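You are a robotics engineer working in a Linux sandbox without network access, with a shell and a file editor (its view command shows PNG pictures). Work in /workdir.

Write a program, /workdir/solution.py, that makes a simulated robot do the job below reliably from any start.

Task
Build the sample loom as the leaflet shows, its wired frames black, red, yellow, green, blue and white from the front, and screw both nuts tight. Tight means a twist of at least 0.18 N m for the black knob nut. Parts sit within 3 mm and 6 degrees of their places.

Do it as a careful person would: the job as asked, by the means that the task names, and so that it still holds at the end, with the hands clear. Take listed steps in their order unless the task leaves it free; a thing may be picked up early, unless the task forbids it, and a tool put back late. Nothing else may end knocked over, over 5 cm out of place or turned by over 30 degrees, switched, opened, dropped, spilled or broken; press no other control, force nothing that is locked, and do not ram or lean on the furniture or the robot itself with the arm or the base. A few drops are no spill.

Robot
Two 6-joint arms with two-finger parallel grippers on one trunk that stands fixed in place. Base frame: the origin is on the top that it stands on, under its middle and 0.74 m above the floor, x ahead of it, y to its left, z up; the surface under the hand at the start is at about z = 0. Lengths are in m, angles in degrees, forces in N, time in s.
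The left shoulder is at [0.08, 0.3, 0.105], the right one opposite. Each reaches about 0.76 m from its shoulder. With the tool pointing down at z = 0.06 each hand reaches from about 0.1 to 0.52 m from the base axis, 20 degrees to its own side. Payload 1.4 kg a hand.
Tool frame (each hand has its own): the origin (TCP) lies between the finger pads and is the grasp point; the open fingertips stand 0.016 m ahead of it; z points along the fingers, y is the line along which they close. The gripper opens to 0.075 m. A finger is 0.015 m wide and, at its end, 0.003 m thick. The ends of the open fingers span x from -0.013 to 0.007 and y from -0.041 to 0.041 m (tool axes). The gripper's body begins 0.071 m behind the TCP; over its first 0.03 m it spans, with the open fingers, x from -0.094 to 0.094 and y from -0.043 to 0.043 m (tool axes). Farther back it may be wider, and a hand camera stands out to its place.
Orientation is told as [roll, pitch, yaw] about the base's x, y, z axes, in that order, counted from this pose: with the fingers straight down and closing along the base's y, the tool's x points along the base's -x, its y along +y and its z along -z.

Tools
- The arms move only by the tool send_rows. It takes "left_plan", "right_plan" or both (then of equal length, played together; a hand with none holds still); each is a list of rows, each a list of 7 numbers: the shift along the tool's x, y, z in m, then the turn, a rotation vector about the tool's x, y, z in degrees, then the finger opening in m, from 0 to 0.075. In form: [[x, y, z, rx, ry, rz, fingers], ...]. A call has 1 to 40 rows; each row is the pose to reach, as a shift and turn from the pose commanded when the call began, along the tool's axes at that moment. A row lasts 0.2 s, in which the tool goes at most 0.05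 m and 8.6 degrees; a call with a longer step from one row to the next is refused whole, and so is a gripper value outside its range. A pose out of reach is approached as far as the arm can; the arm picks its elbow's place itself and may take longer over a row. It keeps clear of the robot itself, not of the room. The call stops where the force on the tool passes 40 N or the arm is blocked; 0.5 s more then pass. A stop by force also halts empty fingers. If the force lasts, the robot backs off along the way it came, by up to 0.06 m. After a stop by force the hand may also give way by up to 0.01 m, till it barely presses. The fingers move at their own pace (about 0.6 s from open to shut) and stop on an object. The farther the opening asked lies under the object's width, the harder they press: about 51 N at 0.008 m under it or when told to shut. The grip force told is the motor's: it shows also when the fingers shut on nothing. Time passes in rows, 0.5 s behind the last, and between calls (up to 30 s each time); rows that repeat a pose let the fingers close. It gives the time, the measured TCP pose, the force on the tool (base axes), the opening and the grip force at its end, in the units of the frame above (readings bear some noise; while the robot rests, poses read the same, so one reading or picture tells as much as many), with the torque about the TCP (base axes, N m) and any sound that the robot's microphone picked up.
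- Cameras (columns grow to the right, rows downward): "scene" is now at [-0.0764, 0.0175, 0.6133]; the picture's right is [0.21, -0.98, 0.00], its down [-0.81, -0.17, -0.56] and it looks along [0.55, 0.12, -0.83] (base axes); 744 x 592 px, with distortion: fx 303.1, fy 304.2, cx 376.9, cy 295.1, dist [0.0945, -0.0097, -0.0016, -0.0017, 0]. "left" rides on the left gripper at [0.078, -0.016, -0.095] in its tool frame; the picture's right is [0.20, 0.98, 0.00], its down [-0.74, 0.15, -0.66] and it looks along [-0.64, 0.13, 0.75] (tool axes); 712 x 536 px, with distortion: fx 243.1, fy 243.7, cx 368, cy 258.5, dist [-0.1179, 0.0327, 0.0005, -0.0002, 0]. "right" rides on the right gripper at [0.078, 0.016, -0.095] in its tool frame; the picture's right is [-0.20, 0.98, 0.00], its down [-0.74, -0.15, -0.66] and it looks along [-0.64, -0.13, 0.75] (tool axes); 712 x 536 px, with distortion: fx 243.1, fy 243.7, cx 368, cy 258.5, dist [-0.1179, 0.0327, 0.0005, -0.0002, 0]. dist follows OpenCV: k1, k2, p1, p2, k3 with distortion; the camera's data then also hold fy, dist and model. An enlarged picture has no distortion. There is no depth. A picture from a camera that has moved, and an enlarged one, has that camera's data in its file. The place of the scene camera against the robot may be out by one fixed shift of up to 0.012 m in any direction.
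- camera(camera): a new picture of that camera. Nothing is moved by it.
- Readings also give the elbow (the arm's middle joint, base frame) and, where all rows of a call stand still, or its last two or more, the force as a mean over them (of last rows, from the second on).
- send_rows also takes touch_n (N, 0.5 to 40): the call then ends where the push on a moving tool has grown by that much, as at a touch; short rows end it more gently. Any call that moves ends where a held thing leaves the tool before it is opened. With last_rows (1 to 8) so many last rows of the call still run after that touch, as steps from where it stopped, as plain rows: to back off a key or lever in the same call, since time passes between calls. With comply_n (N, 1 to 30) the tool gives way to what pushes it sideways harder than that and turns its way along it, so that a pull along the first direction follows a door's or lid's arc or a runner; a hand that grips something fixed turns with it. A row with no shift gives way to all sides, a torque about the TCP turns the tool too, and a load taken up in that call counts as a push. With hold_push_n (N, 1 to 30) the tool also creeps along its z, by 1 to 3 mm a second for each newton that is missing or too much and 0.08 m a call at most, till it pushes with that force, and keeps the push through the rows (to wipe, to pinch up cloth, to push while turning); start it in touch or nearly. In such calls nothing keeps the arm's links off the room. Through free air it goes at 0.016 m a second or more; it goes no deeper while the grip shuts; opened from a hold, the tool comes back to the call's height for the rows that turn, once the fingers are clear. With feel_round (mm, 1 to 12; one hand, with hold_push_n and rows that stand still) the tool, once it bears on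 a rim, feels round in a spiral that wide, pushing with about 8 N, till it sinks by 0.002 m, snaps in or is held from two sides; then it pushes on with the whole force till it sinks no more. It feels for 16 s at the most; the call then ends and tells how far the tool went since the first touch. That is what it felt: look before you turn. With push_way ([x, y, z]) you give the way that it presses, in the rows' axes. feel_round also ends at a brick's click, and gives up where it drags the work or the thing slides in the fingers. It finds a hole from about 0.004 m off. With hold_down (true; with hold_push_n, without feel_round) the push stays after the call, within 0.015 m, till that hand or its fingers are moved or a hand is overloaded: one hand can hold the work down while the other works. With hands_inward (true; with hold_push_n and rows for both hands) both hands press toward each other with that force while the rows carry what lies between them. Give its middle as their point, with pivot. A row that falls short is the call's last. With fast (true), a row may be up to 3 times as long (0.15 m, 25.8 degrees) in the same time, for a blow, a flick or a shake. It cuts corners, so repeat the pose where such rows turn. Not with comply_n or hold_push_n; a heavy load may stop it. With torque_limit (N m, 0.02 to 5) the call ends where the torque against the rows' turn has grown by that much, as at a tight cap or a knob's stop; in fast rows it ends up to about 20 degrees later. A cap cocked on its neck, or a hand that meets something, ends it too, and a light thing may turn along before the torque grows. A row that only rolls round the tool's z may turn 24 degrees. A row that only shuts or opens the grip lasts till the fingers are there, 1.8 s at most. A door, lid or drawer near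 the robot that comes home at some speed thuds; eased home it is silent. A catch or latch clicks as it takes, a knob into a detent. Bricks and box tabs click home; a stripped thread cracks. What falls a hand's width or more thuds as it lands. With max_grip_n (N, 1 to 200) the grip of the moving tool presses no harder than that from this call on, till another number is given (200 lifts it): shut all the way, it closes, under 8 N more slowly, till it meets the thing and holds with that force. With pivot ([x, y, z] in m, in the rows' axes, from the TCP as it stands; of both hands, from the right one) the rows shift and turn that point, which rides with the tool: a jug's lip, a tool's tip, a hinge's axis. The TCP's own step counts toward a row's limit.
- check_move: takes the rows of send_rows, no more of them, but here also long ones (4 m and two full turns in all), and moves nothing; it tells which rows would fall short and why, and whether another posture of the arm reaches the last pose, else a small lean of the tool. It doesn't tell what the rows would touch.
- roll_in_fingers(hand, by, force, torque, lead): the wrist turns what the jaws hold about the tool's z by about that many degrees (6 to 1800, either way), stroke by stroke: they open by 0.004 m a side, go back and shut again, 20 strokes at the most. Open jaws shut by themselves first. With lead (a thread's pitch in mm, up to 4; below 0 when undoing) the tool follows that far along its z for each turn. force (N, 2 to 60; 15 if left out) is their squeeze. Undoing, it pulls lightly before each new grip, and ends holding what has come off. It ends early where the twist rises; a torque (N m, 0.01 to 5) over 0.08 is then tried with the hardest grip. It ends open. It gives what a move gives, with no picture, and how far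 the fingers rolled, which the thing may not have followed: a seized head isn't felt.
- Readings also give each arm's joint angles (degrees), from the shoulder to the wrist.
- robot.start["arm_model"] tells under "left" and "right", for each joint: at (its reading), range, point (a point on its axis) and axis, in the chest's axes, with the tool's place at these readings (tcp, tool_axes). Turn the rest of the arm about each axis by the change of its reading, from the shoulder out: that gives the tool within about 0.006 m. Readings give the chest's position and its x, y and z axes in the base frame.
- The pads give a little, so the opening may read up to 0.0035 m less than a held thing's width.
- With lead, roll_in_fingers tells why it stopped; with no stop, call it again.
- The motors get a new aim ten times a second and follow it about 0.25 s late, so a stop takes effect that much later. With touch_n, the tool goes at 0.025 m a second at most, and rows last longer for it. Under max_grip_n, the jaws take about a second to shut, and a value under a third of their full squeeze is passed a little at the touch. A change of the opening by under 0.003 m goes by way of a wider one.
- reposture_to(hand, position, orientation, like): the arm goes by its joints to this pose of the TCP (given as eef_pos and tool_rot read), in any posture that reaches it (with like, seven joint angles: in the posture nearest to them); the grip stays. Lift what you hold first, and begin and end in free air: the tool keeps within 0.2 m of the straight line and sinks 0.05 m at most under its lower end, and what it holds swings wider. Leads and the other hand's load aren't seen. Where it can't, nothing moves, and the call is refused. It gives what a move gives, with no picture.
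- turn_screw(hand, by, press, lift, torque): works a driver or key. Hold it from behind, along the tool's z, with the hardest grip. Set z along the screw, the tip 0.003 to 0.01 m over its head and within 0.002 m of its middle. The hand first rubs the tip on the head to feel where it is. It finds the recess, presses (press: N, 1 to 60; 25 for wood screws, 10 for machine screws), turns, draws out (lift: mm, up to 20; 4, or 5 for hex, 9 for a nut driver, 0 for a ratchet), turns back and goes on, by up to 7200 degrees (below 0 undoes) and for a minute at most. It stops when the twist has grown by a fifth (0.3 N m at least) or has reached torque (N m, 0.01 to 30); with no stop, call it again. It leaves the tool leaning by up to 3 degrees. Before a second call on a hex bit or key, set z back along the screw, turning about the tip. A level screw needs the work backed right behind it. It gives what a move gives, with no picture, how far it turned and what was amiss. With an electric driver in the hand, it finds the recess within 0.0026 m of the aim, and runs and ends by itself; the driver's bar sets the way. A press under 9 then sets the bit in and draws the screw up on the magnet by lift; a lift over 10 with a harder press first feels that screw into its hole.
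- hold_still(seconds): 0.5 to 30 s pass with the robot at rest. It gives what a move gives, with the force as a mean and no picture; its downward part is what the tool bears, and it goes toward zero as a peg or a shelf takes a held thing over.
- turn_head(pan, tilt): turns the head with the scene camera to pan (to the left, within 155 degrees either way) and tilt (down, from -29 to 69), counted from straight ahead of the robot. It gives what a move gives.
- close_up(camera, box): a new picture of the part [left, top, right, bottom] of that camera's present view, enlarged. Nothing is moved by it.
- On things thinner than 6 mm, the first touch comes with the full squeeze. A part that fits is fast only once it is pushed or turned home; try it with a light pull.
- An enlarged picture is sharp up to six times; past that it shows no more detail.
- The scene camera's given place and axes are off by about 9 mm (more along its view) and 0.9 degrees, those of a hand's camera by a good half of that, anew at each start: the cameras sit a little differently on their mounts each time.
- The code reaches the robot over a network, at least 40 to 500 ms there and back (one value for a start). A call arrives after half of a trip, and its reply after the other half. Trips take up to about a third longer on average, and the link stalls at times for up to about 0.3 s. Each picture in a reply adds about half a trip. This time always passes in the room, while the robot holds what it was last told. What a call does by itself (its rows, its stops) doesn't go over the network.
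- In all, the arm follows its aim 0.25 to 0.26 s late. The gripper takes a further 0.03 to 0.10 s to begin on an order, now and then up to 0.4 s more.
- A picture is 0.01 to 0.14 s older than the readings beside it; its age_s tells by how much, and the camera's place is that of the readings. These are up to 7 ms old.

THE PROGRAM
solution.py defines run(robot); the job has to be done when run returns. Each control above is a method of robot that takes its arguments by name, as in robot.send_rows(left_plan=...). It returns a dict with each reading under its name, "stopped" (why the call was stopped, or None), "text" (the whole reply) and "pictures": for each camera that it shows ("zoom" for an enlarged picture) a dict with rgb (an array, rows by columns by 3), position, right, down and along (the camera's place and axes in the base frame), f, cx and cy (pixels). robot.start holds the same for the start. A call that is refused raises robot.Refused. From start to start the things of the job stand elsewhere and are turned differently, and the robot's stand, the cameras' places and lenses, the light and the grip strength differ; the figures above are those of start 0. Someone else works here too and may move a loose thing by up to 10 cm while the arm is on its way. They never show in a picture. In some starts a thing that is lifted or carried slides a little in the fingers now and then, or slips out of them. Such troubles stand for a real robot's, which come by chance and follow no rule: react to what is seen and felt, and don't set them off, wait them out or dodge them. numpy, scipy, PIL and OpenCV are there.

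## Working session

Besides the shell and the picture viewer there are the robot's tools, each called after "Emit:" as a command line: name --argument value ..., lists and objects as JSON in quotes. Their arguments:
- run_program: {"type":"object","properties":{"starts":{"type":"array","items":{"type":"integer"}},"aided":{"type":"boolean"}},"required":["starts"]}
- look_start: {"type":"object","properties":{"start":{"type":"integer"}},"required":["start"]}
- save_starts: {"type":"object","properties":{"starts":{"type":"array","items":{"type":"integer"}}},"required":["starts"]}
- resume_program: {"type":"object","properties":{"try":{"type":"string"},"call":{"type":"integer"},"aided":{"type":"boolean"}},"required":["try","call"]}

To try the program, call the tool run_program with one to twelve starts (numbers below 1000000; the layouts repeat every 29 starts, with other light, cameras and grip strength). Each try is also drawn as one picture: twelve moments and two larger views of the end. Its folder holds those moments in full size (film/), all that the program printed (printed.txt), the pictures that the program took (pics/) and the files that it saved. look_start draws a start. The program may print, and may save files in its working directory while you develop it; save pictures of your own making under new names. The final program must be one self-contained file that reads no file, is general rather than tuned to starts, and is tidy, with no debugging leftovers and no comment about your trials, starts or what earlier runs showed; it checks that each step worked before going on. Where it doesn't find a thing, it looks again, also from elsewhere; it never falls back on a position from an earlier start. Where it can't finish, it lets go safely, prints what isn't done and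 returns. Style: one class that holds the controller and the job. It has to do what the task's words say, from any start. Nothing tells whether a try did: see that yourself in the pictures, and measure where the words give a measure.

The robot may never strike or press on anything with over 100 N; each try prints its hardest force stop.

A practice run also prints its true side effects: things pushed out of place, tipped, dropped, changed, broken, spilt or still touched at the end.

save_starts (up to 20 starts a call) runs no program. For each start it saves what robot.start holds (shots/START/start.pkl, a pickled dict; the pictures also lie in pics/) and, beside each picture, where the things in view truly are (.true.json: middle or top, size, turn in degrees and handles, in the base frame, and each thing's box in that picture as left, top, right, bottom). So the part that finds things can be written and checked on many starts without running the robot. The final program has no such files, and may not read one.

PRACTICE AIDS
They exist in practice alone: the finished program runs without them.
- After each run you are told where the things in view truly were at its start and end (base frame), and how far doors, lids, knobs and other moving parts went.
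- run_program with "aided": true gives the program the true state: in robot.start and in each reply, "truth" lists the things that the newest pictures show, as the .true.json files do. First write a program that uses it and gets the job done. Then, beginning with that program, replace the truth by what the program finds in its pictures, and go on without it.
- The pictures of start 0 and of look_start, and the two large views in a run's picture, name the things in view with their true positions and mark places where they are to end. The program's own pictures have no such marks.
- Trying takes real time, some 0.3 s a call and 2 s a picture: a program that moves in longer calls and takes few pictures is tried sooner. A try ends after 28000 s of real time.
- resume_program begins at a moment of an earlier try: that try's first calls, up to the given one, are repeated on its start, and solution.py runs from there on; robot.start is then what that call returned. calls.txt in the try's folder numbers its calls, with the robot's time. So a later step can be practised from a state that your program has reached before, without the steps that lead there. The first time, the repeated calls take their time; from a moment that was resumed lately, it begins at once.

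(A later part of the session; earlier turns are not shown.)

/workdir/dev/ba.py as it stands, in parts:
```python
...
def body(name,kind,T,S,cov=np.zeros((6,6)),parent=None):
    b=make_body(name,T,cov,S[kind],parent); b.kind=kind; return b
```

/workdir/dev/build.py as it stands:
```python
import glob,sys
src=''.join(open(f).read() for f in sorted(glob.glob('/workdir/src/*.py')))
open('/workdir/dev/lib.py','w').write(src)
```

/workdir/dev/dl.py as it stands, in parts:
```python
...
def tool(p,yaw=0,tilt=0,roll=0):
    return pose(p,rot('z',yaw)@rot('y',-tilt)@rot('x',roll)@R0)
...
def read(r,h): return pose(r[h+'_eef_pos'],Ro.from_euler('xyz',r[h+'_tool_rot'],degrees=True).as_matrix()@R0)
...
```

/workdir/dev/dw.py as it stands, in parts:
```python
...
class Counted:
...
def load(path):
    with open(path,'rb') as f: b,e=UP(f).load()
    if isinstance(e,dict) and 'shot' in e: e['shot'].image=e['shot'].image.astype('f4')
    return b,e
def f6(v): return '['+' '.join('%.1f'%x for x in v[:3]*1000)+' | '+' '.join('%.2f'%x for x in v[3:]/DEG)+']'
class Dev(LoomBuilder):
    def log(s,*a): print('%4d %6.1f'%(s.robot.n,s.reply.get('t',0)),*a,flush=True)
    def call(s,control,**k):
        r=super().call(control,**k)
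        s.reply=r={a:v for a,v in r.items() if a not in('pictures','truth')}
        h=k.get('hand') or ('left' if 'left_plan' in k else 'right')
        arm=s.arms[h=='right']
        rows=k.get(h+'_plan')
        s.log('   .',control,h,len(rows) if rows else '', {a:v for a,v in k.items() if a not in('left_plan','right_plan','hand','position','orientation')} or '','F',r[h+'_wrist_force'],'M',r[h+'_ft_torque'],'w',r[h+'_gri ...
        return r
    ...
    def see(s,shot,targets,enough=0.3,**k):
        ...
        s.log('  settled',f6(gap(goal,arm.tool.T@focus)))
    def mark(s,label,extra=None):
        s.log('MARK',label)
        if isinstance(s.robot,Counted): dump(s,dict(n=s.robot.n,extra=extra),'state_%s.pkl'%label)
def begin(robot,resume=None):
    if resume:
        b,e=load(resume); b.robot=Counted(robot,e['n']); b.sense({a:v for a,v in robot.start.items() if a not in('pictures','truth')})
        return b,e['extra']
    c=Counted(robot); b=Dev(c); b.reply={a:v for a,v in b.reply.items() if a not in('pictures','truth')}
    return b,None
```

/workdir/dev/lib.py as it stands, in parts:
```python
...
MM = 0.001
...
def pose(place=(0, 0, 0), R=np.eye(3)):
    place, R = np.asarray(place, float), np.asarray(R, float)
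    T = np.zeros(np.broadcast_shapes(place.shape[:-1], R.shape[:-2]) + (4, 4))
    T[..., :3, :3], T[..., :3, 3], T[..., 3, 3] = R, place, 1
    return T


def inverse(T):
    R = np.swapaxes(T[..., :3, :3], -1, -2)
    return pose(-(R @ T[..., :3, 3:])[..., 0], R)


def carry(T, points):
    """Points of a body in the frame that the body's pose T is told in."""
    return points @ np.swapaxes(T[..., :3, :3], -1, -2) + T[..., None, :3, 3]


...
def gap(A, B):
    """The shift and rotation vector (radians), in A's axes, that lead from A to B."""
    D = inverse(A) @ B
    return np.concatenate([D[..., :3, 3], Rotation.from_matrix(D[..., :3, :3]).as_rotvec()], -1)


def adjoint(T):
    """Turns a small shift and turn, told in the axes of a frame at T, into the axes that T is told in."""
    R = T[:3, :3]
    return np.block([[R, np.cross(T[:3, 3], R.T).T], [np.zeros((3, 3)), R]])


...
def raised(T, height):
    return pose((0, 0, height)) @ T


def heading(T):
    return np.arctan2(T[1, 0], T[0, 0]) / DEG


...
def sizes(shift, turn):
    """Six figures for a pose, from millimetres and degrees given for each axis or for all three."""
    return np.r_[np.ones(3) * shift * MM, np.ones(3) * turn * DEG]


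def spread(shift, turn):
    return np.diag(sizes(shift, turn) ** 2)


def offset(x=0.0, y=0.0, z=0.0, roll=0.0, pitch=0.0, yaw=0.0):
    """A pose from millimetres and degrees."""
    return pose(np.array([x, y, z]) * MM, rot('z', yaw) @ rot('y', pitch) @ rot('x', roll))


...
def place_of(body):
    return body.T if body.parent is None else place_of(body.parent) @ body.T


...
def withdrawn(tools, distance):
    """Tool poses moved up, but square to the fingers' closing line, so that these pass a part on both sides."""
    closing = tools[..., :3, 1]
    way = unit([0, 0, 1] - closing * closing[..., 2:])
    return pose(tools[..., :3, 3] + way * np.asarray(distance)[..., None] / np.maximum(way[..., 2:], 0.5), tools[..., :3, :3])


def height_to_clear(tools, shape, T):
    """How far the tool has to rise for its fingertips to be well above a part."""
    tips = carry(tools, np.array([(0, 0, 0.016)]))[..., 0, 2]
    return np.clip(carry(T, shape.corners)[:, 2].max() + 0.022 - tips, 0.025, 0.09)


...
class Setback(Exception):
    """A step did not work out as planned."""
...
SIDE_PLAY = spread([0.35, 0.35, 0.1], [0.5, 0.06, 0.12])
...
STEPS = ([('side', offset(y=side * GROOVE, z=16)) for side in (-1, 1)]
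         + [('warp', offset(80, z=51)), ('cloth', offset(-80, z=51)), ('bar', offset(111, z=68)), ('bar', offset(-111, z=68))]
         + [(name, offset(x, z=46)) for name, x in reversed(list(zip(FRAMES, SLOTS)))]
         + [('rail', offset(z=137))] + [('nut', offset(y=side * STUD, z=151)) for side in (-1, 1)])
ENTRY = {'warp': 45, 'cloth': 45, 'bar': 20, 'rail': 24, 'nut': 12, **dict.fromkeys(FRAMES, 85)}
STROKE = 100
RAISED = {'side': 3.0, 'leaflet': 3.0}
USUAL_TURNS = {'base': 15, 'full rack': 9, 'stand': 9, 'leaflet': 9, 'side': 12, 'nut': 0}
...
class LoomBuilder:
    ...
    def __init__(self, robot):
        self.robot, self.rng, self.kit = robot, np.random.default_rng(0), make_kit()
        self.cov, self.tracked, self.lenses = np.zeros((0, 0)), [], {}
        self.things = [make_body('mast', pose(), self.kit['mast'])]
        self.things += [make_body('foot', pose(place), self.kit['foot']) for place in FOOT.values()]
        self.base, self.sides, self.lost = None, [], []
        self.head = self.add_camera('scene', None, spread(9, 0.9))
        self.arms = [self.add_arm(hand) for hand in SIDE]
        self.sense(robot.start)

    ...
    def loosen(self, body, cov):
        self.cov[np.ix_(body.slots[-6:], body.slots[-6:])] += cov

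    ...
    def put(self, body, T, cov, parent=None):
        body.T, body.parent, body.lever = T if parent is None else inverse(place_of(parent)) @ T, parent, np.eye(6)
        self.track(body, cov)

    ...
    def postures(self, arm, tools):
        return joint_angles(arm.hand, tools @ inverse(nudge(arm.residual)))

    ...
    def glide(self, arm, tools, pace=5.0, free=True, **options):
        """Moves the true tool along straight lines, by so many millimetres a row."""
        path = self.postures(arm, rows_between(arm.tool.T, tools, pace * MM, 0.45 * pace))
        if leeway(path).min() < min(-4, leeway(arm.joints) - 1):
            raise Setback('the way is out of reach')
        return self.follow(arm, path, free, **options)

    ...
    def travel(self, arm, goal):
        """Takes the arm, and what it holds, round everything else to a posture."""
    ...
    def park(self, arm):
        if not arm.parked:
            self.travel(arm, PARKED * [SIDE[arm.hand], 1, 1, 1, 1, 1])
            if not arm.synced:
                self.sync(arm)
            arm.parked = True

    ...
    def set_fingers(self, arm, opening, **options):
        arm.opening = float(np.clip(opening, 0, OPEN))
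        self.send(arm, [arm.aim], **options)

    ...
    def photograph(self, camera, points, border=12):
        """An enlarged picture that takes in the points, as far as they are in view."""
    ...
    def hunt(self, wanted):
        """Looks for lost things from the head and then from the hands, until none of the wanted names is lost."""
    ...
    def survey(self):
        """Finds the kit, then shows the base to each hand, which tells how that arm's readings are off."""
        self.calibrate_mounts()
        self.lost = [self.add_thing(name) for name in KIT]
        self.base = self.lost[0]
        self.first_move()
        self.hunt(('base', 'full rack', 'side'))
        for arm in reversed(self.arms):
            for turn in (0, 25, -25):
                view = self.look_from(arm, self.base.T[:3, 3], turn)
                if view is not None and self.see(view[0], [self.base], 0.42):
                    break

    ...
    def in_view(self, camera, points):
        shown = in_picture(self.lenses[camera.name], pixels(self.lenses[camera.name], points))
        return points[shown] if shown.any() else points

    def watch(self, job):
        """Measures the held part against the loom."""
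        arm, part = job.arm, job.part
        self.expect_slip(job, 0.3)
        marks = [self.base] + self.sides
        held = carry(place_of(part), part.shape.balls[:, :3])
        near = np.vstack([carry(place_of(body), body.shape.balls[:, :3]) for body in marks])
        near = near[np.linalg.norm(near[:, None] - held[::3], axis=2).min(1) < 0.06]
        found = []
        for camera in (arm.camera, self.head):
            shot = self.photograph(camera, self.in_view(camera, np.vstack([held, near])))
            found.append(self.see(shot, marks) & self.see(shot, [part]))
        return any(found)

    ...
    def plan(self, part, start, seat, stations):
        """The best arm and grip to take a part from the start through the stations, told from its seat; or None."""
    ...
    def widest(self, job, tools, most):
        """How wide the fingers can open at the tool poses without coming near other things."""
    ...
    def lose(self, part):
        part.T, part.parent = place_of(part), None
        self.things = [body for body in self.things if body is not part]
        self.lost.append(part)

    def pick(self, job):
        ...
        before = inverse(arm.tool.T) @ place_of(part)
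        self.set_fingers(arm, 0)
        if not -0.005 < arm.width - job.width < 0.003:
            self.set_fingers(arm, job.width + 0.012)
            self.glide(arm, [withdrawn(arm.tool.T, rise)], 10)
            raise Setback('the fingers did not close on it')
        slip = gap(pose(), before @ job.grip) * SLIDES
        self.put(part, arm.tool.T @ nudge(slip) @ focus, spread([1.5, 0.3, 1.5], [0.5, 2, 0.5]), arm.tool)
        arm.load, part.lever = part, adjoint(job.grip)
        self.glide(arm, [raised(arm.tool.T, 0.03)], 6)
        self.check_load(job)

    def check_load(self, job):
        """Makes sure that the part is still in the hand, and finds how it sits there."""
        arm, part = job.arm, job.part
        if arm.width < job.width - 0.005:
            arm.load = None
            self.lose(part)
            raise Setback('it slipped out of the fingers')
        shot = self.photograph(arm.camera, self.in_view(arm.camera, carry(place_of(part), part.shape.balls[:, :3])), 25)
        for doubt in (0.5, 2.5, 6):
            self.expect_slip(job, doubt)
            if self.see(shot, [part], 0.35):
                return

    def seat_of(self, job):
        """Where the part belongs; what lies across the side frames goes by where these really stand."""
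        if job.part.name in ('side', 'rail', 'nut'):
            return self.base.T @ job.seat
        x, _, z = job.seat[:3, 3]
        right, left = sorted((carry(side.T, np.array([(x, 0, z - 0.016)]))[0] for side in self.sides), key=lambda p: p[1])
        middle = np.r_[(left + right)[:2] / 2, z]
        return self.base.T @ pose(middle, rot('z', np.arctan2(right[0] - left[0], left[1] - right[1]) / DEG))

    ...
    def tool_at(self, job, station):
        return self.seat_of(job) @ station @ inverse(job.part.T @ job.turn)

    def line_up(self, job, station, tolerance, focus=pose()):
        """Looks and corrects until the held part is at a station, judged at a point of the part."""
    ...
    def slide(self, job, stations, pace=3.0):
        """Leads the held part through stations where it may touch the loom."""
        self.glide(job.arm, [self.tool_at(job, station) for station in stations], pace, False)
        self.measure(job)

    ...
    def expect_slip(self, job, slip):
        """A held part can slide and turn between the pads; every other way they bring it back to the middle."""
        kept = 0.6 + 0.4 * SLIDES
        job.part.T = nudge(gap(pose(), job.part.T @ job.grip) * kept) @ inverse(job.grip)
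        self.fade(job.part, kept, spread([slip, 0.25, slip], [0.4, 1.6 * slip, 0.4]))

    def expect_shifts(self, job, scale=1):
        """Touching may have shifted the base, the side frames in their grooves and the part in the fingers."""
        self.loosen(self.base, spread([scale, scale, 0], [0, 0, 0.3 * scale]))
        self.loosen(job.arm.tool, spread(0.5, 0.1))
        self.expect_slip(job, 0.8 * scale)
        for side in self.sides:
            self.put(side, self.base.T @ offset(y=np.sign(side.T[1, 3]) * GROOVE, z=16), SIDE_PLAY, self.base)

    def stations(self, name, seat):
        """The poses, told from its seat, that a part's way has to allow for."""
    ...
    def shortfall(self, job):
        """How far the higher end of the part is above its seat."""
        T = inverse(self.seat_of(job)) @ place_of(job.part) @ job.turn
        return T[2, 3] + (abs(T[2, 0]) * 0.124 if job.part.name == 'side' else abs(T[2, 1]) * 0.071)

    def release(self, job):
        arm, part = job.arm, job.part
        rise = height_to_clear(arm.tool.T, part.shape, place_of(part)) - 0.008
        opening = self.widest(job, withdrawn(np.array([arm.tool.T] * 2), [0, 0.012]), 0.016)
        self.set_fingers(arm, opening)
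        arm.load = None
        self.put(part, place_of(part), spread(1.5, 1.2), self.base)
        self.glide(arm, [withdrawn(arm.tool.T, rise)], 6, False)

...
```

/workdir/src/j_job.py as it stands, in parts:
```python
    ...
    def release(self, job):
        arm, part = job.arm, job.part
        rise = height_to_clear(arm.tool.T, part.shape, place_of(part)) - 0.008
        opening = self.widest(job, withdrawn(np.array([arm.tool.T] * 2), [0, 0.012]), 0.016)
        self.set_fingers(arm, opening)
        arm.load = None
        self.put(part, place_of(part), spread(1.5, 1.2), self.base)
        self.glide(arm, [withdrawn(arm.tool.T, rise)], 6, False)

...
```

```bash
cd /workdir; grep -v '^\s*$' runs/017_start0/printed.txt | grep -vE 'behind|see .* OK|w 0.04' | cut -c1-150 | tail -72
```

```text
 497  729.5  at [0.1 -0.5 7.8 | -0.21 -0.17 -49.56] +- [0.1 0.1 0.1 | 0.22 0.22 0.51] in hand [2.8 -0.2 -2.0 | -0.11 -1.60 0.16]
 499  731.7 NUT [-0.1 0.1 8.0 | -0.10 0.00 0.00] tool [-1.0 2.3 -0.1 | -0.98 -1.63 -69.62] base [398.46  94.36] -1.2259183126726465
 501  737.3 NUT [-0.1 -0.0 7.9 | -0.07 -0.08 0.00] tool [-0.9 -1.3 1.7 | -0.36 0.07 49.34] base [398.63  94.36] -1.0900620857277248
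 502  739.6    . send_rows left 1 {'max_grip_n': 10} F [-0.2, 0.7, 0.4] M [-0.02, -0.03, 0.03] w 0.029 8.1 
 503  744.4    . send_rows left 21  F [-2.2, 0.3, -0.8] M [-0.08, 0.05, 0.09] w 0.029 8.1 
 503  744.4 tool [-1.4 1.0 0.5 | 0.30 -0.11 -49.23]
 506  752.1    . send_rows left 1 {'max_grip_n': 10} F [-0.1, 1.0, -0.2] M [-0.04, -0.02, 0.03] w 0.028 12.9 
 507  756.9    . send_rows left 21  F [-2.1, 0.6, 0.4] M [-0.04, 0.08, 0.06] w 0.0276 11.6 
 507  756.9 tool [-0.6 0.3 0.5 | -0.16 0.21 -49.67]
 510  762.7 NUT [-0.1 -0.1 7.2 | -0.03 -0.11 0.00] tool [-0.1 0.1 0.5 | -0.05 0.19 49.84] base [398.66  94.35] -1.0738650544524975
 511  765.7    . send_rows left 1 {'max_grip_n': 10} F [-0.8, 1.0, -0.3] M [-0.09, -0.04, -0.04] w 0.028 11.2 
 512  770.5    . send_rows left 21  F [-2.1, -0.1, -1.4] M [0.03, -0.01, 0.05] w 0.0273 7.7 
 512  770.5 tool [-0.8 0.5 -0.4 | 0.08 -0.14 -49.57]
 515  778.1    . send_rows left 1 {'max_grip_n': 10} F [-0.1, -0.2, -0.8] M [-0.07, -0.01, 0.01] w 0.0283 12.3 
 516  783.0    . send_rows left 21  F [-2.0, -0.1, -0.2] M [-0.02, 0.01, 0.03] w 0.0283 11.9 
 516  783.0 tool [-0.3 0.1 0.1 | -0.07 0.14 -49.65]
 519  788.8 NUT [-0.1 -0.1 6.6 | 0.01 -0.12 0.00] tool [0.2 0.5 1.1 | -0.36 0.21 50.17] base [398.73  94.3 ] -1.0639195132128192
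 520  791.1    . send_rows left 1 {'max_grip_n': 10} F [-0.4, 0.4, -0.2] M [-0.05, -0.05, -0.02] w 0.029 12.6 
 521  795.9    . send_rows left 21  F [-3.3, -0.8, 0.4] M [-0.06, -0.03, 0.09] w 0.029 12.9 
 521  795.9 tool [0.1 -1.0 0.2 | -0.21 -0.50 -49.56]
 524  803.4    . send_rows left 1 {'max_grip_n': 10} F [0.0, 0.6, 0.3] M [-0.02, 0.05, -0.04] w 0.0294 6.5 
 525  808.2    . send_rows left 21  F [-3.0, -1.2, 0.4] M [-0.01, -0.11, 0.07] w 0.0294 6.9 
 525  808.2 tool [0.0 -0.2 -0.2 | -0.29 -0.12 -49.84]
 528  813.8 NUT [-0.1 -0.0 5.9 | 0.04 -0.13 0.00] tool [-0.4 -0.4 -0.2 | -0.23 0.01 49.82] base [398.89  94.4 ] -1.028645438003686
 529  816.2    . send_rows left 1 {'max_grip_n': 10} F [-0.4, 1.1, -0.4] M [0.07, 0.06, 0.02] w 0.0283 12.8 
 530  821.0    . send_rows left 21  F [-1.7, -0.8, 0.1] M [0.01, 0.04, 0.05] w 0.0283 12.8 
 530  821.0 tool [-0.4 -0.0 -1.0 | -0.12 -0.01 -49.54]
 533  828.9    . send_rows left 1 {'max_grip_n': 10} F [-0.5, 1.7, 0.6] M [-0.02, -0.05, -0.01] w 0.0273 13.5 
 534  833.7    . send_rows left 21  F [-1.4, -1.1, 0.8] M [0.12, 0.06, 0.06] w 0.0273 13.0 
 534  833.7 tool [-1.0 0.6 -1.1 | 0.07 0.37 -50.02]
 537  839.5 NUT [-0.1 -0.1 5.2 | 0.06 -0.13 0.00] tool [-0.8 -0.1 0.3 | -0.18 0.15 50.09] base [398.99  94.39] -1.091159146457987
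 538  841.9    . send_rows left 1 {'max_grip_n': 10} F [-1.0, 0.4, 0.3] M [-0.03, -0.05, 0.01] w 0.0287 12.9 
 539  846.7    . send_rows left 21  F [-1.6, 0.2, 0.1] M [-0.05, -0.03, 0.08] w 0.0283 12.5 
 539  846.7 tool [-0.9 0.4 -0.6 | -0.04 -0.06 -49.81]
 542  854.4    . send_rows left 1 {'max_grip_n': 10} F [-0.3, -0.1, 0.5] M [-0.01, -0.03, 0.0] w 0.0294 9.5 
 543  859.2    . send_rows left 21  F [-1.7, -0.3, 0.1] M [0.02, 0.01, 0.04] w 0.0294 9.1 
 543  859.2 tool [-0.5 -0.3 -0.6 | -0.23 0.13 -49.90]
 546  865.0 NUT [-0.1 -0.1 4.5 | 0.08 -0.13 0.00] tool [0.4 -1.1 0.1 | -0.16 0.18 50.22] base [399.03  94.37] -1.124622570747956
 547  867.6    . send_rows left 1 {'max_grip_n': 10} F [0.6, 1.0, 0.3] M [-0.03, 0.04, 0.01] w 0.029 9.8 
 548  872.4    . send_rows left 21  F [-2.8, 0.2, -0.2] M [-0.08, -0.01, 0.02] w 0.029 9.5 
 548  872.4 tool [-0.5 -0.4 -0.5 | -0.05 -0.20 -49.42]
 551  880.3    . send_rows left 1 {'max_grip_n': 10} F [-0.2, 0.5, 0.4] M [0.07, 0.03, -0.01] w 0.028 12.9 
 552  885.1    . send_rows left 21  F [-1.7, -0.6, 1.2] M [0.01, 0.13, 0.08] w 0.028 12.5 
 552  885.1 tool [-0.6 0.1 -0.8 | 0.24 0.02 -49.78]
 555  890.9 NUT [-0.1 -0.1 3.9 | 0.09 -0.12 0.00] tool [0.2 0.1 -0.0 | 0.01 0.05 49.98] base [399.02  94.45] -1.1245854934313453
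 556  893.3    . send_rows left 1 {'max_grip_n': 10} F [-1.0, 0.6, -0.8] M [0.0, -0.02, 0.0] w 0.028 12.2 
 557  898.1    . send_rows left 21  F [-1.1, -0.5, -0.5] M [-0.05, 0.02, 0.04] w 0.0276 11.3 
 557  898.1 tool [-0.4 -0.5 -0.6 | -0.27 -0.57 -49.79]
 559  903.9 MARK late
 560  905.5    . send_rows left 1 {'max_grip_n': 10} F [0.0, -0.2, -0.2] M [-0.03, -0.01, 0.01] w 0.029 8.0 
 561  910.4    . send_rows left 21  F [-2.2, -1.3, 0.6] M [-0.03, -0.04, 0.06] w 0.029 7.5 
 561  910.4 tool [-0.4 -0.4 -0.0 | -0.09 0.13 -49.63]
 564  916.2 NUT [-0.1 -0.1 3.1 | 0.10 -0.12 0.00] tool [-0.0 -0.1 0.9 | -0.18 0.16 50.03] base [399.07  94.47] -1.085291046130872
 565  918.6    . send_rows left 1 {'max_grip_n': 10} F [-0.6, 0.5, -1.0] M [-0.03, -0.03, -0.01] w 0.0294 7.6 
 566  923.5    . send_rows left 21  F [-1.4, 0.1, 1.3] M [-0.08, 0.06, 0.01] w 0.0294 7.5 
 566  923.5 tool [-0.6 0.0 -0.8 | -0.16 -0.30 -49.82]
 569  931.2    . send_rows left 1 {'max_grip_n': 10} F [-1.2, 1.4, 0.1] M [0.0, -0.04, -0.03] w 0.029 13.0 
 570  936.0    . send_rows left 21  F [-0.8, -0.1, 0.8] M [-0.09, 0.15, 0.03] w 0.029 13.1 
 570  936.0 tool [-0.2 -0.4 0.2 | -0.18 -0.29 -49.53]
 573  941.8 NUT [-0.1 -0.1 2.5 | 0.10 -0.12 0.00] tool [0.5 -0.5 -0.3 | -0.45 -0.04 50.14] base [399.    94.55] -1.0965350664431466
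 574  944.2    . send_rows left 1 {'max_grip_n': 10} F [0.3, 0.2, 0.3] M [0.05, 0.09, 0.02] w 0.0276 12.6 
 575  949.1    . send_rows left 21  F [-1.2, 0.3, 0.1] M [-0.05, 0.11, 0.05] w 0.0276 12.4 
 575  949.1 tool [-0.3 -0.2 -0.8 | -0.20 -0.17 -49.77]
 578  956.7    . send_rows left 1 {'max_grip_n': 10} F [-0.1, 1.0, -0.5] M [-0.04, -0.06, -0.01] w 0.028 13.0 
 579  961.5    . send_rows left 21  F [-1.9, -0.3, 0.3] M [-0.07, 0.08, 0.0] w 0.0276 10.5 
 579  961.5 tool [-0.4 -0.3 -0.1 | -0.20 0.05 -49.73]
 582  967.3 NUT [-0.1 -0.1 1.8 | 0.10 -0.12 0.00] tool [-0.4 0.2 0.6 | -0.02 0.36 49.80] base [399.02  94.52] -1.1172022444113012
 583  969.8    . send_rows left 1 {'max_grip_n': 10} F [0.4, -0.1, 0.2] M [-0.01, 0.08, 0.0] w 0.0287 10.8 
 584  974.6    . send_rows left 21  F [0.7, 0.5, -0.6] M [-0.08, 0.09, 0.07] w 0.0287 10.8 
 584  974.6 tool [-0.1 -0.3 0.2 | -0.01 -0.15 -49.82]
 586  975.6 NUT [-0.1 -0.0 1.4 | 0.10 -0.16 0.00] tool [-0.0 -0.1 1.0 | -0.09 -0.20 -49.79] base [399.    94.39] -1.1263141679161208
 586  975.6 MARK down
```

```bash
cd /workdir; 
cat > solution.py <<'E'
import sys; sys.path.insert(0,'/workdir/dev')
from dw import *
def run(robot):
    b,job=begin(robot,'/workdir/runs/017_start0/state_down.pkl')
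    arm,nut=job.arm,job.part
    rail=[t for t in b.things if t.name=='rail'][0]
    try:
        def at(yaw,dz=0): return place_of(nut)@offset(z=dz,yaw=yaw)@job.hold
        def look():
            b.loosen(b.base, spread([1.5,1.5,0],[0,0,1]))
            pts=carry(place_of(nut),np.array(list(itertools.product(BOTH,BOTH,BOTH)))*[.035,.035,.02])
            shot=b.photograph(arm.camera,b.in_view(arm.camera,pts))
            b.see(shot,[b.base,rail]+b.sides);b.see(shot,[nut])
            b.see(b.photograph(b.head,carry(b.base.T,b.base.shape.corners)),[b.base])
            b.log('NUT',f6(gap(job.seat,nut.T)),'tool',f6(gap(place_of(nut),arm.tool.T@inverse(job.hold))),'base',b.base.T[:2,3]*1000,heading(b.base.T))
        for k in range(5):
            b.glide(arm,[at(y) for y in np.linspace(-40,50,10)],17)
            b.set_fingers(arm,0,max_grip_n=10)
            for ys in ((40,30,20),(10,0,-10),(-20,-30,-40,-50)):
                b.glide(arm,[at(y,-.5) for y in ys],17,False)
                b.log('tool',f6(gap(place_of(nut),arm.tool.T@inverse(job.hold))))
            b.set_fingers(arm,.043)
            nut.T=nut.T@offset(z=-min(.35,gap(job.seat,nut.T)[2]*1000));b.loosen(nut,spread([0,0,.3],0))
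            look()
        b.glide(arm,[at(y) for y in np.linspace(-40,30,8)],17)
        b.mark('snug',job)
        b.set_fingers(arm,0,max_grip_n=200)
        for y in range(28,6,-2):
            b.glide(arm,[at(y,-3)],17,False)
            r=b.call('hold_still',seconds=.5,) if False else b.reply
            b.log('tool',f6(gap(place_of(nut),arm.tool.T@inverse(job.hold))),'goal',y)
            if abs(r['left_ft_torque'][2])>.6: break
        b.set_fingers(arm,.043)
        look()
    except Exception as e:
        print(traceback.format_exc()[-500:])
    print('\n'*40+' '*3000)
E
```

```text
(no output)
```

Emit:
resume_program --try "017_start0" --call 586

```text
start 0: the program ran to its end; ended at 1071 s after 52 calls; force stops 0; side effects: none; picture: runs/018_start0/film.png
truly, at the start (base frame, m): loom base middle [0.391, 0.103, 0.078], turned -90.0 degrees; loom side frame middle [0.355, 0.474, 0.064], turned -90.0 degrees; loom side frame middle [0.355, 0.422, 0.064], turned -90.0 degrees; red heddle shaft middle [0.457, -0.142, 0.047], turned -90.0 degrees; yellow heddle shaft middle [0.352, -0.142, 0.047], turned -90.0 degrees; green heddle shaft middle [0.492, -0.142, 0.047], turned -90.0 degrees; blue heddle shaft middle [0.422, -0.142, 0.047], turned -90.0 degrees; black reed middle [0.527, -0.142, 0.047], turned -90.0 degrees; white raddle middle [0.387, -0.142, 0.047], turned -90.0 degrees; purple warp beam middle [0.3, -0.16, 0.016], turned -89.0 degrees; bare cloth beam middle [0.165, -0.063, 0.016], turned 120.0 degrees; cross bar middle [0.305, 0.316, 0.008], turned 0.0 degrees; cross bar middle [0.22, 0.369, 0.008], turned -178.0 degrees; top rail middle [0.331, 0.264, 0.006], turned 0.0 degrees; black knob nut middle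 [0.398, 0.363, 0.008], turned -113.0 degrees; black knob nut middle [0.452, 0.356, 0.008], turned -70.0 degrees
truly, at the end (base frame, m): loom base middle [0.391, 0.103, 0.078], turned -90.0 degrees; loom side frame middle [0.391, 0.174, 0.074], turned -90.0 degrees; loom side frame middle [0.392, 0.032, 0.074], turned -90.0 degrees; red heddle shaft middle [0.367, 0.102, 0.087], turned -90.0 degrees; yellow heddle shaft middle [0.383, 0.103, 0.087], turned -90.0 degrees; green heddle shaft middle [0.399, 0.102, 0.087], turned -90.0 degrees; blue heddle shaft middle [0.415, 0.103, 0.087], turned -90.0 degrees; black reed middle [0.349, 0.103, 0.087], turned -90.0 degrees; white raddle middle [0.433, 0.103, 0.087], turned -90.0 degrees; purple warp beam middle [0.472, 0.104, 0.051], turned -90.0 degrees; bare cloth beam middle [0.311, 0.103, 0.051], turned 90.0 degrees; cross bar middle [0.502, 0.103, 0.068], turned -90.0 degrees; cross bar middle [0.28, 0.103, 0.068], turned 90.0 degrees; top rail middle [0.392, 0.103, 0.137], turned -90.0 degrees; black knob nut middle [0.398, 0.363, 0.008], turned -113.0 degrees; black knob nut middle [0.391, 0.204, 0.151], turned -87.0 degrees
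```

```bash
cd /workdir; grep -v '^\s*$' runs/018_start0/printed.txt | grep -vE 'behind|see .* OK|w 0.04' | cut -c1-130 | tail -52; grep behind runs/018_start0/printed.txt | tail -12
```

```text
 591  989.1    . send_rows left 9  F [-2.8, -0.6, 0.1] M [0.09, -0.13, 0.07] w 0.0294 8.4 
 591  989.1 tool [0.3 -0.7 -1.1 | -0.10 0.21 -50.09]
 594  990.1 NUT [-0.1 -0.0 1.0 | 0.09 -0.19 0.00] tool [0.6 -0.8 -0.6 | -0.19 0.18 -50.18] base [398.24  94.55] -1.270755890063570
 596  998.1    . send_rows left 1 {'max_grip_n': 10} F [-0.5, 1.3, 0.6] M [-0.06, -0.01, -0.07] w 0.029 13.5 
 597 1000.1    . send_rows left 7  F [-0.1, 0.1, 0.8] M [-0.13, -0.07, 0.03] w 0.029 13.4 
 597 1000.1 tool [0.4 -0.2 -0.3 | 0.00 -0.05 20.27]
 598 1002.1    . send_rows left 7  F [0.4, 0.1, 2.0] M [-0.13, 0.04, 0.09] w 0.029 12.9 
 598 1002.1 tool [-0.1 -0.6 -0.3 | -0.25 -0.21 -9.60]
 599 1004.5    . send_rows left 9  F [-1.4, 1.3, -0.5] M [-0.07, 0.05, 0.12] w 0.029 13.1 
 599 1004.5 tool [0.1 -0.2 -0.6 | -0.16 0.01 -49.00]
 602 1005.5 NUT [-0.1 -0.0 0.8 | 0.08 -0.20 0.00] tool [0.4 -0.4 0.3 | -0.25 -0.06 -50.17] base [398.38  94.61] -1.260530522357968
 604 1013.7    . send_rows left 1 {'max_grip_n': 10} F [-0.4, 0.7, -1.0] M [0.09, 0.06, 0.05] w 0.0276 12.6 
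 605 1015.7    . send_rows left 7  F [1.2, -1.7, 0.3] M [0.02, 0.02, 0.27] w 0.0294 10.7 
 605 1015.7 tool [1.2 0.2 -0.1 | -0.66 -0.42 21.18]
 606 1018.2    . send_rows left 7  F [-0.1, -0.9, 1.6] M [0.0, 0.05, 0.15] w 0.028 8.0 
 606 1018.2 tool [-1.9 -0.2 -0.5 | -0.47 0.44 -8.91]
 607 1021.1    . send_rows left 9  F [-1.5, -0.1, -0.1] M [-0.05, 0.04, 0.05] w 0.0273 7.0 
 607 1021.1 tool [-1.1 1.2 -0.3 | -0.03 0.44 -49.65]
 610 1022.1 NUT [-0.1 -0.0 0.7 | 0.05 -0.21 0.00] tool [-1.2 0.5 0.5 | -0.41 0.16 -49.73] base [398.46  94.59] -1.2791230151009778
 612 1030.1    . send_rows left 1 {'max_grip_n': 10} F [-1.5, 1.9, 0.7] M [-0.04, -0.07, -0.08] w 0.0287 13.1 
 613 1032.6    . send_rows left 7  F [0.8, -1.5, 1.8] M [-0.05, 0.01, 0.23] w 0.029 11.2 
 613 1032.6 tool [1.4 0.2 0.9 | -0.62 -0.51 21.20]
 614 1035.1    . send_rows left 7  F [2.0, -0.6, -0.5] M [0.0, 0.04, 0.16] w 0.0276 9.3 
 614 1035.1 tool [4.1 -1.0 1.5 | -0.63 -1.24 -8.96]
 615 1038.0    . send_rows left 9  F [-0.7, -1.0, -0.3] M [-0.1, 0.06, 0.0] w 0.0273 8.5 
 615 1038.0 tool [2.3 -3.3 1.1 | -0.65 -0.70 -50.31]
 618 1039.0 NUT [-0.1 0.0 0.8 | 0.04 -0.22 0.00] tool [0.8 -2.9 0.6 | -0.82 -0.39 -50.37] base [398.53  94.61] -1.273364916326194
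 620 1047.2    . send_rows left 1 {'max_grip_n': 10} F [-0.7, 0.9, -0.5] M [-0.02, 0.03, -0.03] w 0.0287 12.9 
 621 1049.7    . send_rows left 7  F [0.8, -0.3, 1.2] M [-0.06, -0.04, 0.15] w 0.029 10.7 
 621 1049.7 tool [1.2 0.2 0.8 | -0.53 -0.40 20.95]
 622 1052.2    . send_rows left 7  F [2.1, -0.6, -0.3] M [-0.02, 0.05, 0.11] w 0.0276 7.0 
 622 1052.2 tool [4.0 -1.1 1.1 | -0.36 -0.95 -9.07]
 623 1055.2    . send_rows left 9  F [-3.2, -0.2, -0.3] M [0.1, -0.07, 0.03] w 0.0276 8.0 
 623 1055.2 tool [-1.8 1.2 0.5 | -0.16 0.31 -49.72]
 626 1056.2 NUT [-0.1 0.0 0.8 | 0.03 -0.23 0.00] tool [-0.9 1.2 -1.3 | -0.50 0.67 -49.78] base [398.6  94.6] -1.2955081734900398
 627 1061.5 MARK snug
 628 1063.5    . send_rows left 1 {'max_grip_n': 200} F [0.0, 1.1, 0.6] M [0.12, -0.02, 0.12] w 0.0276 51.4 
 629 1064.3    . send_rows left 1  F [1.2, -3.2, 2.0] M [0.4, 0.07, 0.33] w 0.0276 51.3 
 629 1064.3 tool [1.1 0.3 -0.2 | 0.12 -0.60 28.74] goal 28
 630 1065.1    . send_rows left 1  F [1.8, -3.5, 3.4] M [0.44, 0.27, 0.51] w 0.0276 50.8 
 630 1065.1 tool [1.1 0.2 -0.1 | -0.10 -0.89 26.65] goal 26
 631 1065.9    . send_rows left 1  F [-0.7, -3.7, 1.7] M [0.38, -0.05, 0.38] w 0.0276 51.1 
 631 1065.9 tool [1.1 0.2 -0.1 | -0.07 -0.88 25.03] goal 24
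 632 1066.7    . send_rows left 1  F [-0.1, -2.9, 3.1] M [0.22, -0.07, 0.32] w 0.0276 50.9 
 632 1066.7 tool [1.1 0.1 -0.1 | -0.11 -0.88 23.35] goal 22
 633 1067.5    . send_rows left 1  F [1.3, -5.0, 2.8] M [0.6, 0.17, 0.56] w 0.0276 51.1 
 633 1067.5 tool [1.0 -0.0 0.0 | -0.30 -0.84 21.22] goal 20
 634 1068.3    . send_rows left 1  F [-0.5, -2.5, 2.5] M [0.3, -0.11, 0.35] w 0.0276 51.3 
 634 1068.3 tool [1.2 -0.1 -0.2 | -0.34 -0.76 19.24] goal 18
 635 1069.1    . send_rows left 1  F [-0.8, -4.5, 1.7] M [0.53, -0.15, 0.68] w 0.0276 51.2 
 635 1069.1 tool [1.2 -0.2 -0.1 | -0.53 -0.76 17.92] goal 16
 638 1070.1 NUT [-0.1 0.0 0.7 | 0.04 -0.24 0.00] tool [0.2 -0.2 -2.1 | -0.04 -0.39 15.92] base [398.56  94.64] -1.2871677397578967
 623 1055.2       behind [ 0.16  1.13 -0.93 -0.16 -0.69 -0.62]
 624 1056.2       behind [ 0.07  0.56 -0.69 -0.29 -0.45 -0.52]
 627 1061.5       behind [-0.24  0.54 -0.76  0.31  0.53  0.2 ]
 628 1063.5       behind [-0.15  0.56 -0.64  0.15  0.25  0.18]
 629 1064.3       behind [ 0.57 -0.53  0.98 -1.02 -1.53 -1.24]
 630 1065.1       behind [ 0.58 -0.15  0.5  -0.48 -1.5  -1.13]
 631 1065.9       behind [ 0.64 -0.32  0.69 -0.72 -1.73 -1.55]
 632 1066.7       behind [ 0.7  -0.39  0.78 -0.85 -1.89 -1.91]
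 633 1067.5       behind [ 0.62 -0.25  0.66 -0.7  -1.64 -1.78]
 634 1068.3       behind [ 0.58 -0.32  0.71 -0.7  -1.56 -1.79]
 635 1069.1       behind [ 0.65 -0.42  0.87 -0.95 -1.84 -2.57]
 636 1070.1       behind [ 0.5  -0.35  0.5  -0.65 -0.9  -0.71]
```

```bash
cd /workdir; python3 - <<'E'
p='/workdir/src/j_job.py';s=open(p).read()
a=s.index("    def release(self")
s=s[:a]+'''    def lower_nut(self, job):
        """The nut is set on the stud and turned under a light push, which lets it find the thread."""
        self.line_up(job, offset(z=16, yaw=STROKE / 2), sizes([0.5, 0.5, 1], [1, 1, 5]))
        self.glide(job.arm, [self.tool_at(job, offset(z=z, yaw=STROKE / 2)) for z in (11, 6)], 2, False)
        self.slide(job, [offset(z=5.5, yaw=yaw) for yaw in np.linspace(STROKE / 2, -STROKE / 2, 11)], 9)

    def release(self, job):
        arm, part = job.arm, job.part
        rise = height_to_clear(arm.tool.T, part.shape, place_of(part)) - 0.008
        self.set_fingers(arm, self.widest(job, withdrawn(np.array([arm.tool.T] * 2), [0, 0.012]), 0.016))
        arm.load = self.job = None
        self.put(part, place_of(part) @ job.turn, spread(1.5, 1.2), self.base)
        if part.name != 'nut':
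            self.glide(arm, [withdrawn(arm.tool.T, rise)], 6, False)

    def confirm(self, job):
        """Looks at a part that was let go, and takes it as fitted if it lies in its seat."""
        part = job.part
        self.loosen(self.base, spread([1, 1, 0], [0, 0, 0.3]))
        self.look_at(job.arm, part)
        error = gap(self.seat_of(job), place_of(part)) * [1, 1, 1, 1, part.name not in ('warp', 'cloth'), 1]
        if (np.abs(error) > sizes([2.5, 4, 2.5], 4)).any():
            raise Setback('it does not lie in its seat')
        part.seated = True
        self.put(part, self.seat_of(job), SIDE_PLAY, self.base)
        if part.name in ('side', 'rail'):
            self.marks.append(part)

    # ------------------------------------------------------------ screwing

    def turn_to(self, job, start, end, push=0.0, free=False):
        """Swings the tool round a nut that is on its stud."""
        axis = place_of(job.part)[:3, 3]
        yaws = np.linspace(start, end, int(abs(end - start) / 7.4) + 2)[1:]
        tools = [pose(axis, self.base.T[:3, :3]) @ offset(z=-push, yaw=yaw) @ job.hold for yaw in yaws]
        if not self.glide(job.arm, tools, 22, free):
            raise Setback('the hand was stopped at the nut')

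    def twist(self, job):
        """The torque with which the nut holds against the hand, as the motors feel it."""
        hand = job.arm.hand
        lever = job.arm.tool.T[:3, 3] - place_of(job.part)[:3, 3]
        return (self.reply[hand + '_ft_torque'] + np.cross(lever, self.reply[hand + '_wrist_force']))[2]

    def nut_height(self, job):
        return job.part.T[2, 3] - job.seat[2, 3]

    def tighten(self, job):
        """Turns the nut in small steps with the full grip. Returns the yaw reached and whether it is tight."""
        self.set_fingers(job.arm, 0, max_grip_n=200)
        yaw, firm = STROKE / 2, 0
        while firm < 2 and yaw > 0:
            self.turn_to(job, yaw, yaw - 2.5, 1.5)
            yaw -= 2.5
            twist = self.twist(job)
            firm += twist > TIGHT
            if twist < TIGHT / 2 and yaw <= STROKE / 2 - 5 and not firm:
                break
        return yaw, firm >= 2

    def screw_down(self, job):
        """Runs the nut down in strokes, with a grip so light that it slips when the nut meets the rail."""
        arm, nut, heights = job.arm, job.part, []
        self.put(nut, self.base.T @ raised(job.seat, self.nut_height(job)), spread([0.15, 0.15, 1], 0.3), self.base)
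        for stroke in range(60):
            self.turn_to(job, -STROKE / 2, STROKE / 2, free=True)
            if stroke % 2 == 0:
                self.loosen(self.base, spread([0.5, 0.5, 0], [0, 0, 0.3]))
                self.look_at(arm, nut)
                heights.append(self.nut_height(job))
            yaw, tight = self.tighten(job) if self.nut_height(job) < 0.0018 else (STROKE / 2, False)
            if not tight:
                self.set_fingers(arm, 0, max_grip_n=LIGHT_GRIP)
                self.turn_to(job, yaw, -STROKE / 2, 0.5 if stroke > 2 else 2)
            self.set_fingers(arm, job.width + 0.014, max_grip_n=200)
            if tight:
                nut.seated = True
                self.glide(arm, [withdrawn(arm.tool.T, 0.035)], 6, False)
                return
            if len(heights) > 4 and heights[-5] - heights[-1] < 0.0008:
                break
            nut.T = raised(nut.T, -min(PITCH * STROKE / 360, max(0, self.nut_height(job))))
            self.loosen(nut, spread([0, 0, 0.3], 0))
        raise Setback('the nut does not run down')

    # ------------------------------------------------------------ the job

    def fetch(self, name, seat):
        self.hunt((name,))
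        jobs = [self.plan(part, place_of(part), self.base.T @ seat, self.stations(name, seat))
                for part in self.things if part.name == name and not part.seated]
        if not any(jobs):
            raise Setback('no grip reaches both the part and its place')
        job = min(filter(None, jobs), key=lambda job: job.cost)
        job.seat, job.tries = seat, 0
        self.pick(job)

    def fit_part(self, name, seat):
        if self.job is None:
            self.fetch(name, seat)
        job = self.job
        self.hunt(('base',))
        self.travel(job.arm, self.postures(job.arm, self.tool_at(job, self.stations(name, seat)[0])))
        self.check_load(job)
        self.expect_shifts(job)
        job.tries += 1
        {'side': self.lower_side, 'warp': self.lower_beam, 'cloth': self.lower_beam, 'rail': self.lower_rail,
         'nut': self.lower_nut}.get(name, self.lower_across)(job)
        if self.shortfall(job) > (0.0105 if name == 'nut' else 0.003):
            raise Setback('it does not go down')
        self.release(job)
        (self.screw_down if name == 'nut' else self.confirm)(job)

    def recover(self):
        """After a setback, takes a held part up out of the loom, or an empty hand away from what it was at."""
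        job = self.job
        if job is None:
            return
        if job.arm.width < job.width - 0.006:
            job.arm.load = self.job = None
            self.lose(job.part)
            return
        top = self.stations(job.part.name, job.seat)[0]
        error = self.error(job, top)
        if np.linalg.norm(error[:2]) < 0.03 and error[2] > 0:
            self.glide(job.arm, [raised(job.arm.tool.T, error[2])], 5, False)

    def build(self, steps):
        for name, seat in steps:
            for attempt in range(8):
                try:
                    self.fit_part(name, seat)
                    break
                except Setback as trouble:
                    print(f'{name}: {trouble}')
                    self.recover()
            else:
                raise Setback(f'{name} is not fitted')
'''
s=s.replace("        arm.load, part.lever = part, adjoint(job.grip)\n","        self.job, arm.load, part.lever = job, part, adjoint(job.grip)\n")
s=s.replace('''        if arm.width < job.width - 0.005:
            arm.load = None
            self.lose(part)
''','''        if arm.width < job.width - 0.006:
''')
s=s.replace("for side in self.sides), key","for side in self.marks[1:3]), key")
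s=s.replace("        for side in self.sides:\n","        for side in self.marks[1:3]:\n")
s=s.replace("(abs(T[2, 0]) * 0.124 if job.part.name == 'side' else abs(T[2, 1]) * 0.071)","(abs(T[2, 0]) * 0.124 if job.part.name == 'side' else abs(T[2, 1]) * min(0.071, job.part.shape.high[1]))")
open(p,'w').write(s)
p='/workdir/src/g_robot.py';s=open(p).read()
s=s.replace("self.base, self.sides, self.lost = None, [], []","self.base, self.job, self.marks, self.lost = None, None, [], []")
s=s.replace("STROKE = 100\n","STROKE, PITCH, LIGHT_GRIP, TIGHT = 100, 1.25 * MM, 11, 0.36\n")
open(p,'w').write(s)
p='/workdir/src/h_look.py';s=open(p).read()
a=s.index("    def watch(self")
s=s[:a]+'''    def look_at(self, arm, part):
        """Measures a part against the loom with a hand's camera and the head's. Returns whether both showed."""
        own = carry(place_of(part), part.shape.balls[:, :3])
        near = np.vstack([carry(place_of(body), body.shape.balls[:, :3]) for body in self.marks])
        near = near[np.linalg.norm(near[:, None] - own[::3], axis=2).min(1) < 0.06]
        found = []
        for camera in (arm.camera, self.head):
            shot = self.photograph(camera, self.in_view(camera, np.vstack([own, near])))
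            found.append((self.see(shot, self.marks), self.see(shot, [part])))
        return np.any(found, axis=0).all()

    def watch(self, job):
        self.expect_slip(job, 0.3)
        return self.look_at(job.arm, job.part)
'''
s=s.replace("        self.base = self.lost[0]\n","        self.base = self.lost[0]\n        self.marks.append(self.base)\n")
open(p,'w').write(s)
p='/workdir/dev/dw.py';s=open(p).read()
s=s.replace("*[(a,v) for a,v in r.items() if 'reach' in a or 'sound' in a or 'heard' in a])","*[(a,v) for a,v in r.items() if a not in s.usual and 'mean' not in a and a not in('text','stopped')])")
s=s.replace("    c=Counted(robot); b=Dev(c);","    c=Counted(robot); b=Dev(c); b.usual=set(robot.start);")
s=s.replace("    def mark(s","""    def fit_part(s,name,seat):
        i=[k for k,(n,T) in enumerate(STEPS) if n==name and np.allclose(T,seat)][0]; s.count=getattr(s,'count',0)+1
        s.mark('s%d_%d'%(i,s.count),i)
        try: return super().fit_part(name,seat)
        except Setback as e: s.log('SETBACK',name,e); raise
    def twist(s,job):
        r=super().twist(job); s.log('  twist %.2f'%r); return r
    def look_at(s,arm,part):
        r=super().look_at(arm,part)
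        if part.parent is s.base: s.log(' lies',part.name,f6(gap(pose(),part.T)))
        return r
    def mark(s""")
open(p,'w').write(s)
E
cat > dev/go.py <<'E'
import sys
res=sys.argv[1] if len(sys.argv)>1 and sys.argv[1]!='-' else None
until=int(sys.argv[2]) if len(sys.argv)>2 else 15
open('/workdir/solution.py','w').write(f'''import sys; sys.path.insert(0,'/workdir/dev')
from dw import *
def run(robot):
    b,k=begin(robot,{('/workdir/runs/'+res) if res else None!r})
    try:
        if k is None: b.survey(); k=0
        b.build(STEPS[k:{until}])
        b.mark('end',{until})
        if {until}==15:
            for a in b.arms: b.park(a)
    except Exception as e:
        b.mark('fail',k); print(traceback.format_exc()[-700:])
    print('\\n'*40+' '*3000)
''')
if res:
    sys.path.insert(0,'/workdir/dev'); from dw import *
    print('call',load('/workdir/runs/'+res)[1]['n'])
E
python3 dev/build.py; python3 dev/go.py; grep -n "sides" src/*.py; python3 -m pyflakes dev/lib.py 2>/dev/null | head
```

```text
src/b_solids.py:49:def polygon(centre, radius, sides):
src/b_solids.py:50:    turn = (np.arange(sides) + 0.5) * 2 * np.pi / sides
src/b_solids.py:51:    return np.add(centre, np.c_[np.cos(turn), np.sin(turn)] * radius / np.cos(np.pi / sides))
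src/b_solids.py:54:def cylinder(centre, radius, axis, low, high, material, bevel=0.0, sides=16):
src/b_solids.py:55:    return prism(polygon(centre, radius, sides), axis, low, high, material, bevel, radius)
src/c_kit.py:50:                   cylinder((0, 0), 4.5, 'y', s * 62.3, s * 82.6, 'steel', sides=12)]
src/c_kit.py:97:        cylinder((0, s * STUD), 4.75, 'z', 6, 6.1, 'hole', sides=20) for s in BOTH], [(20, 115, 6)], 6)
src/c_kit.py:111:    kit['limb'] = make_kind([cylinder((0, 0), 38, 'z', -30, 215, 'paper', sides=8), box(50, 58, (215, 335), 'finger')],
src/f1_grips.py:44:    """Tool poses moved up, but square to the fingers' closing line, so that these pass a part on both sides."""
```

```bash
cd /workdir; python3 - <<'E'
p='/workdir/src/j_job.py';s=open(p).read()
s=s.replace("self.put(part, place_of(part) @ job.turn, spread(1.5, 1.2), self.base)","self.put(part, place_of(part), spread(1.5, 1.2), self.base)")
s=s.replace("error = gap(self.seat_of(job), place_of(part)) * [","error = self.error(job, pose()) * [")
open(p,'w').write(s)
E
python3 dev/build.py
```

```text
(no output)
```

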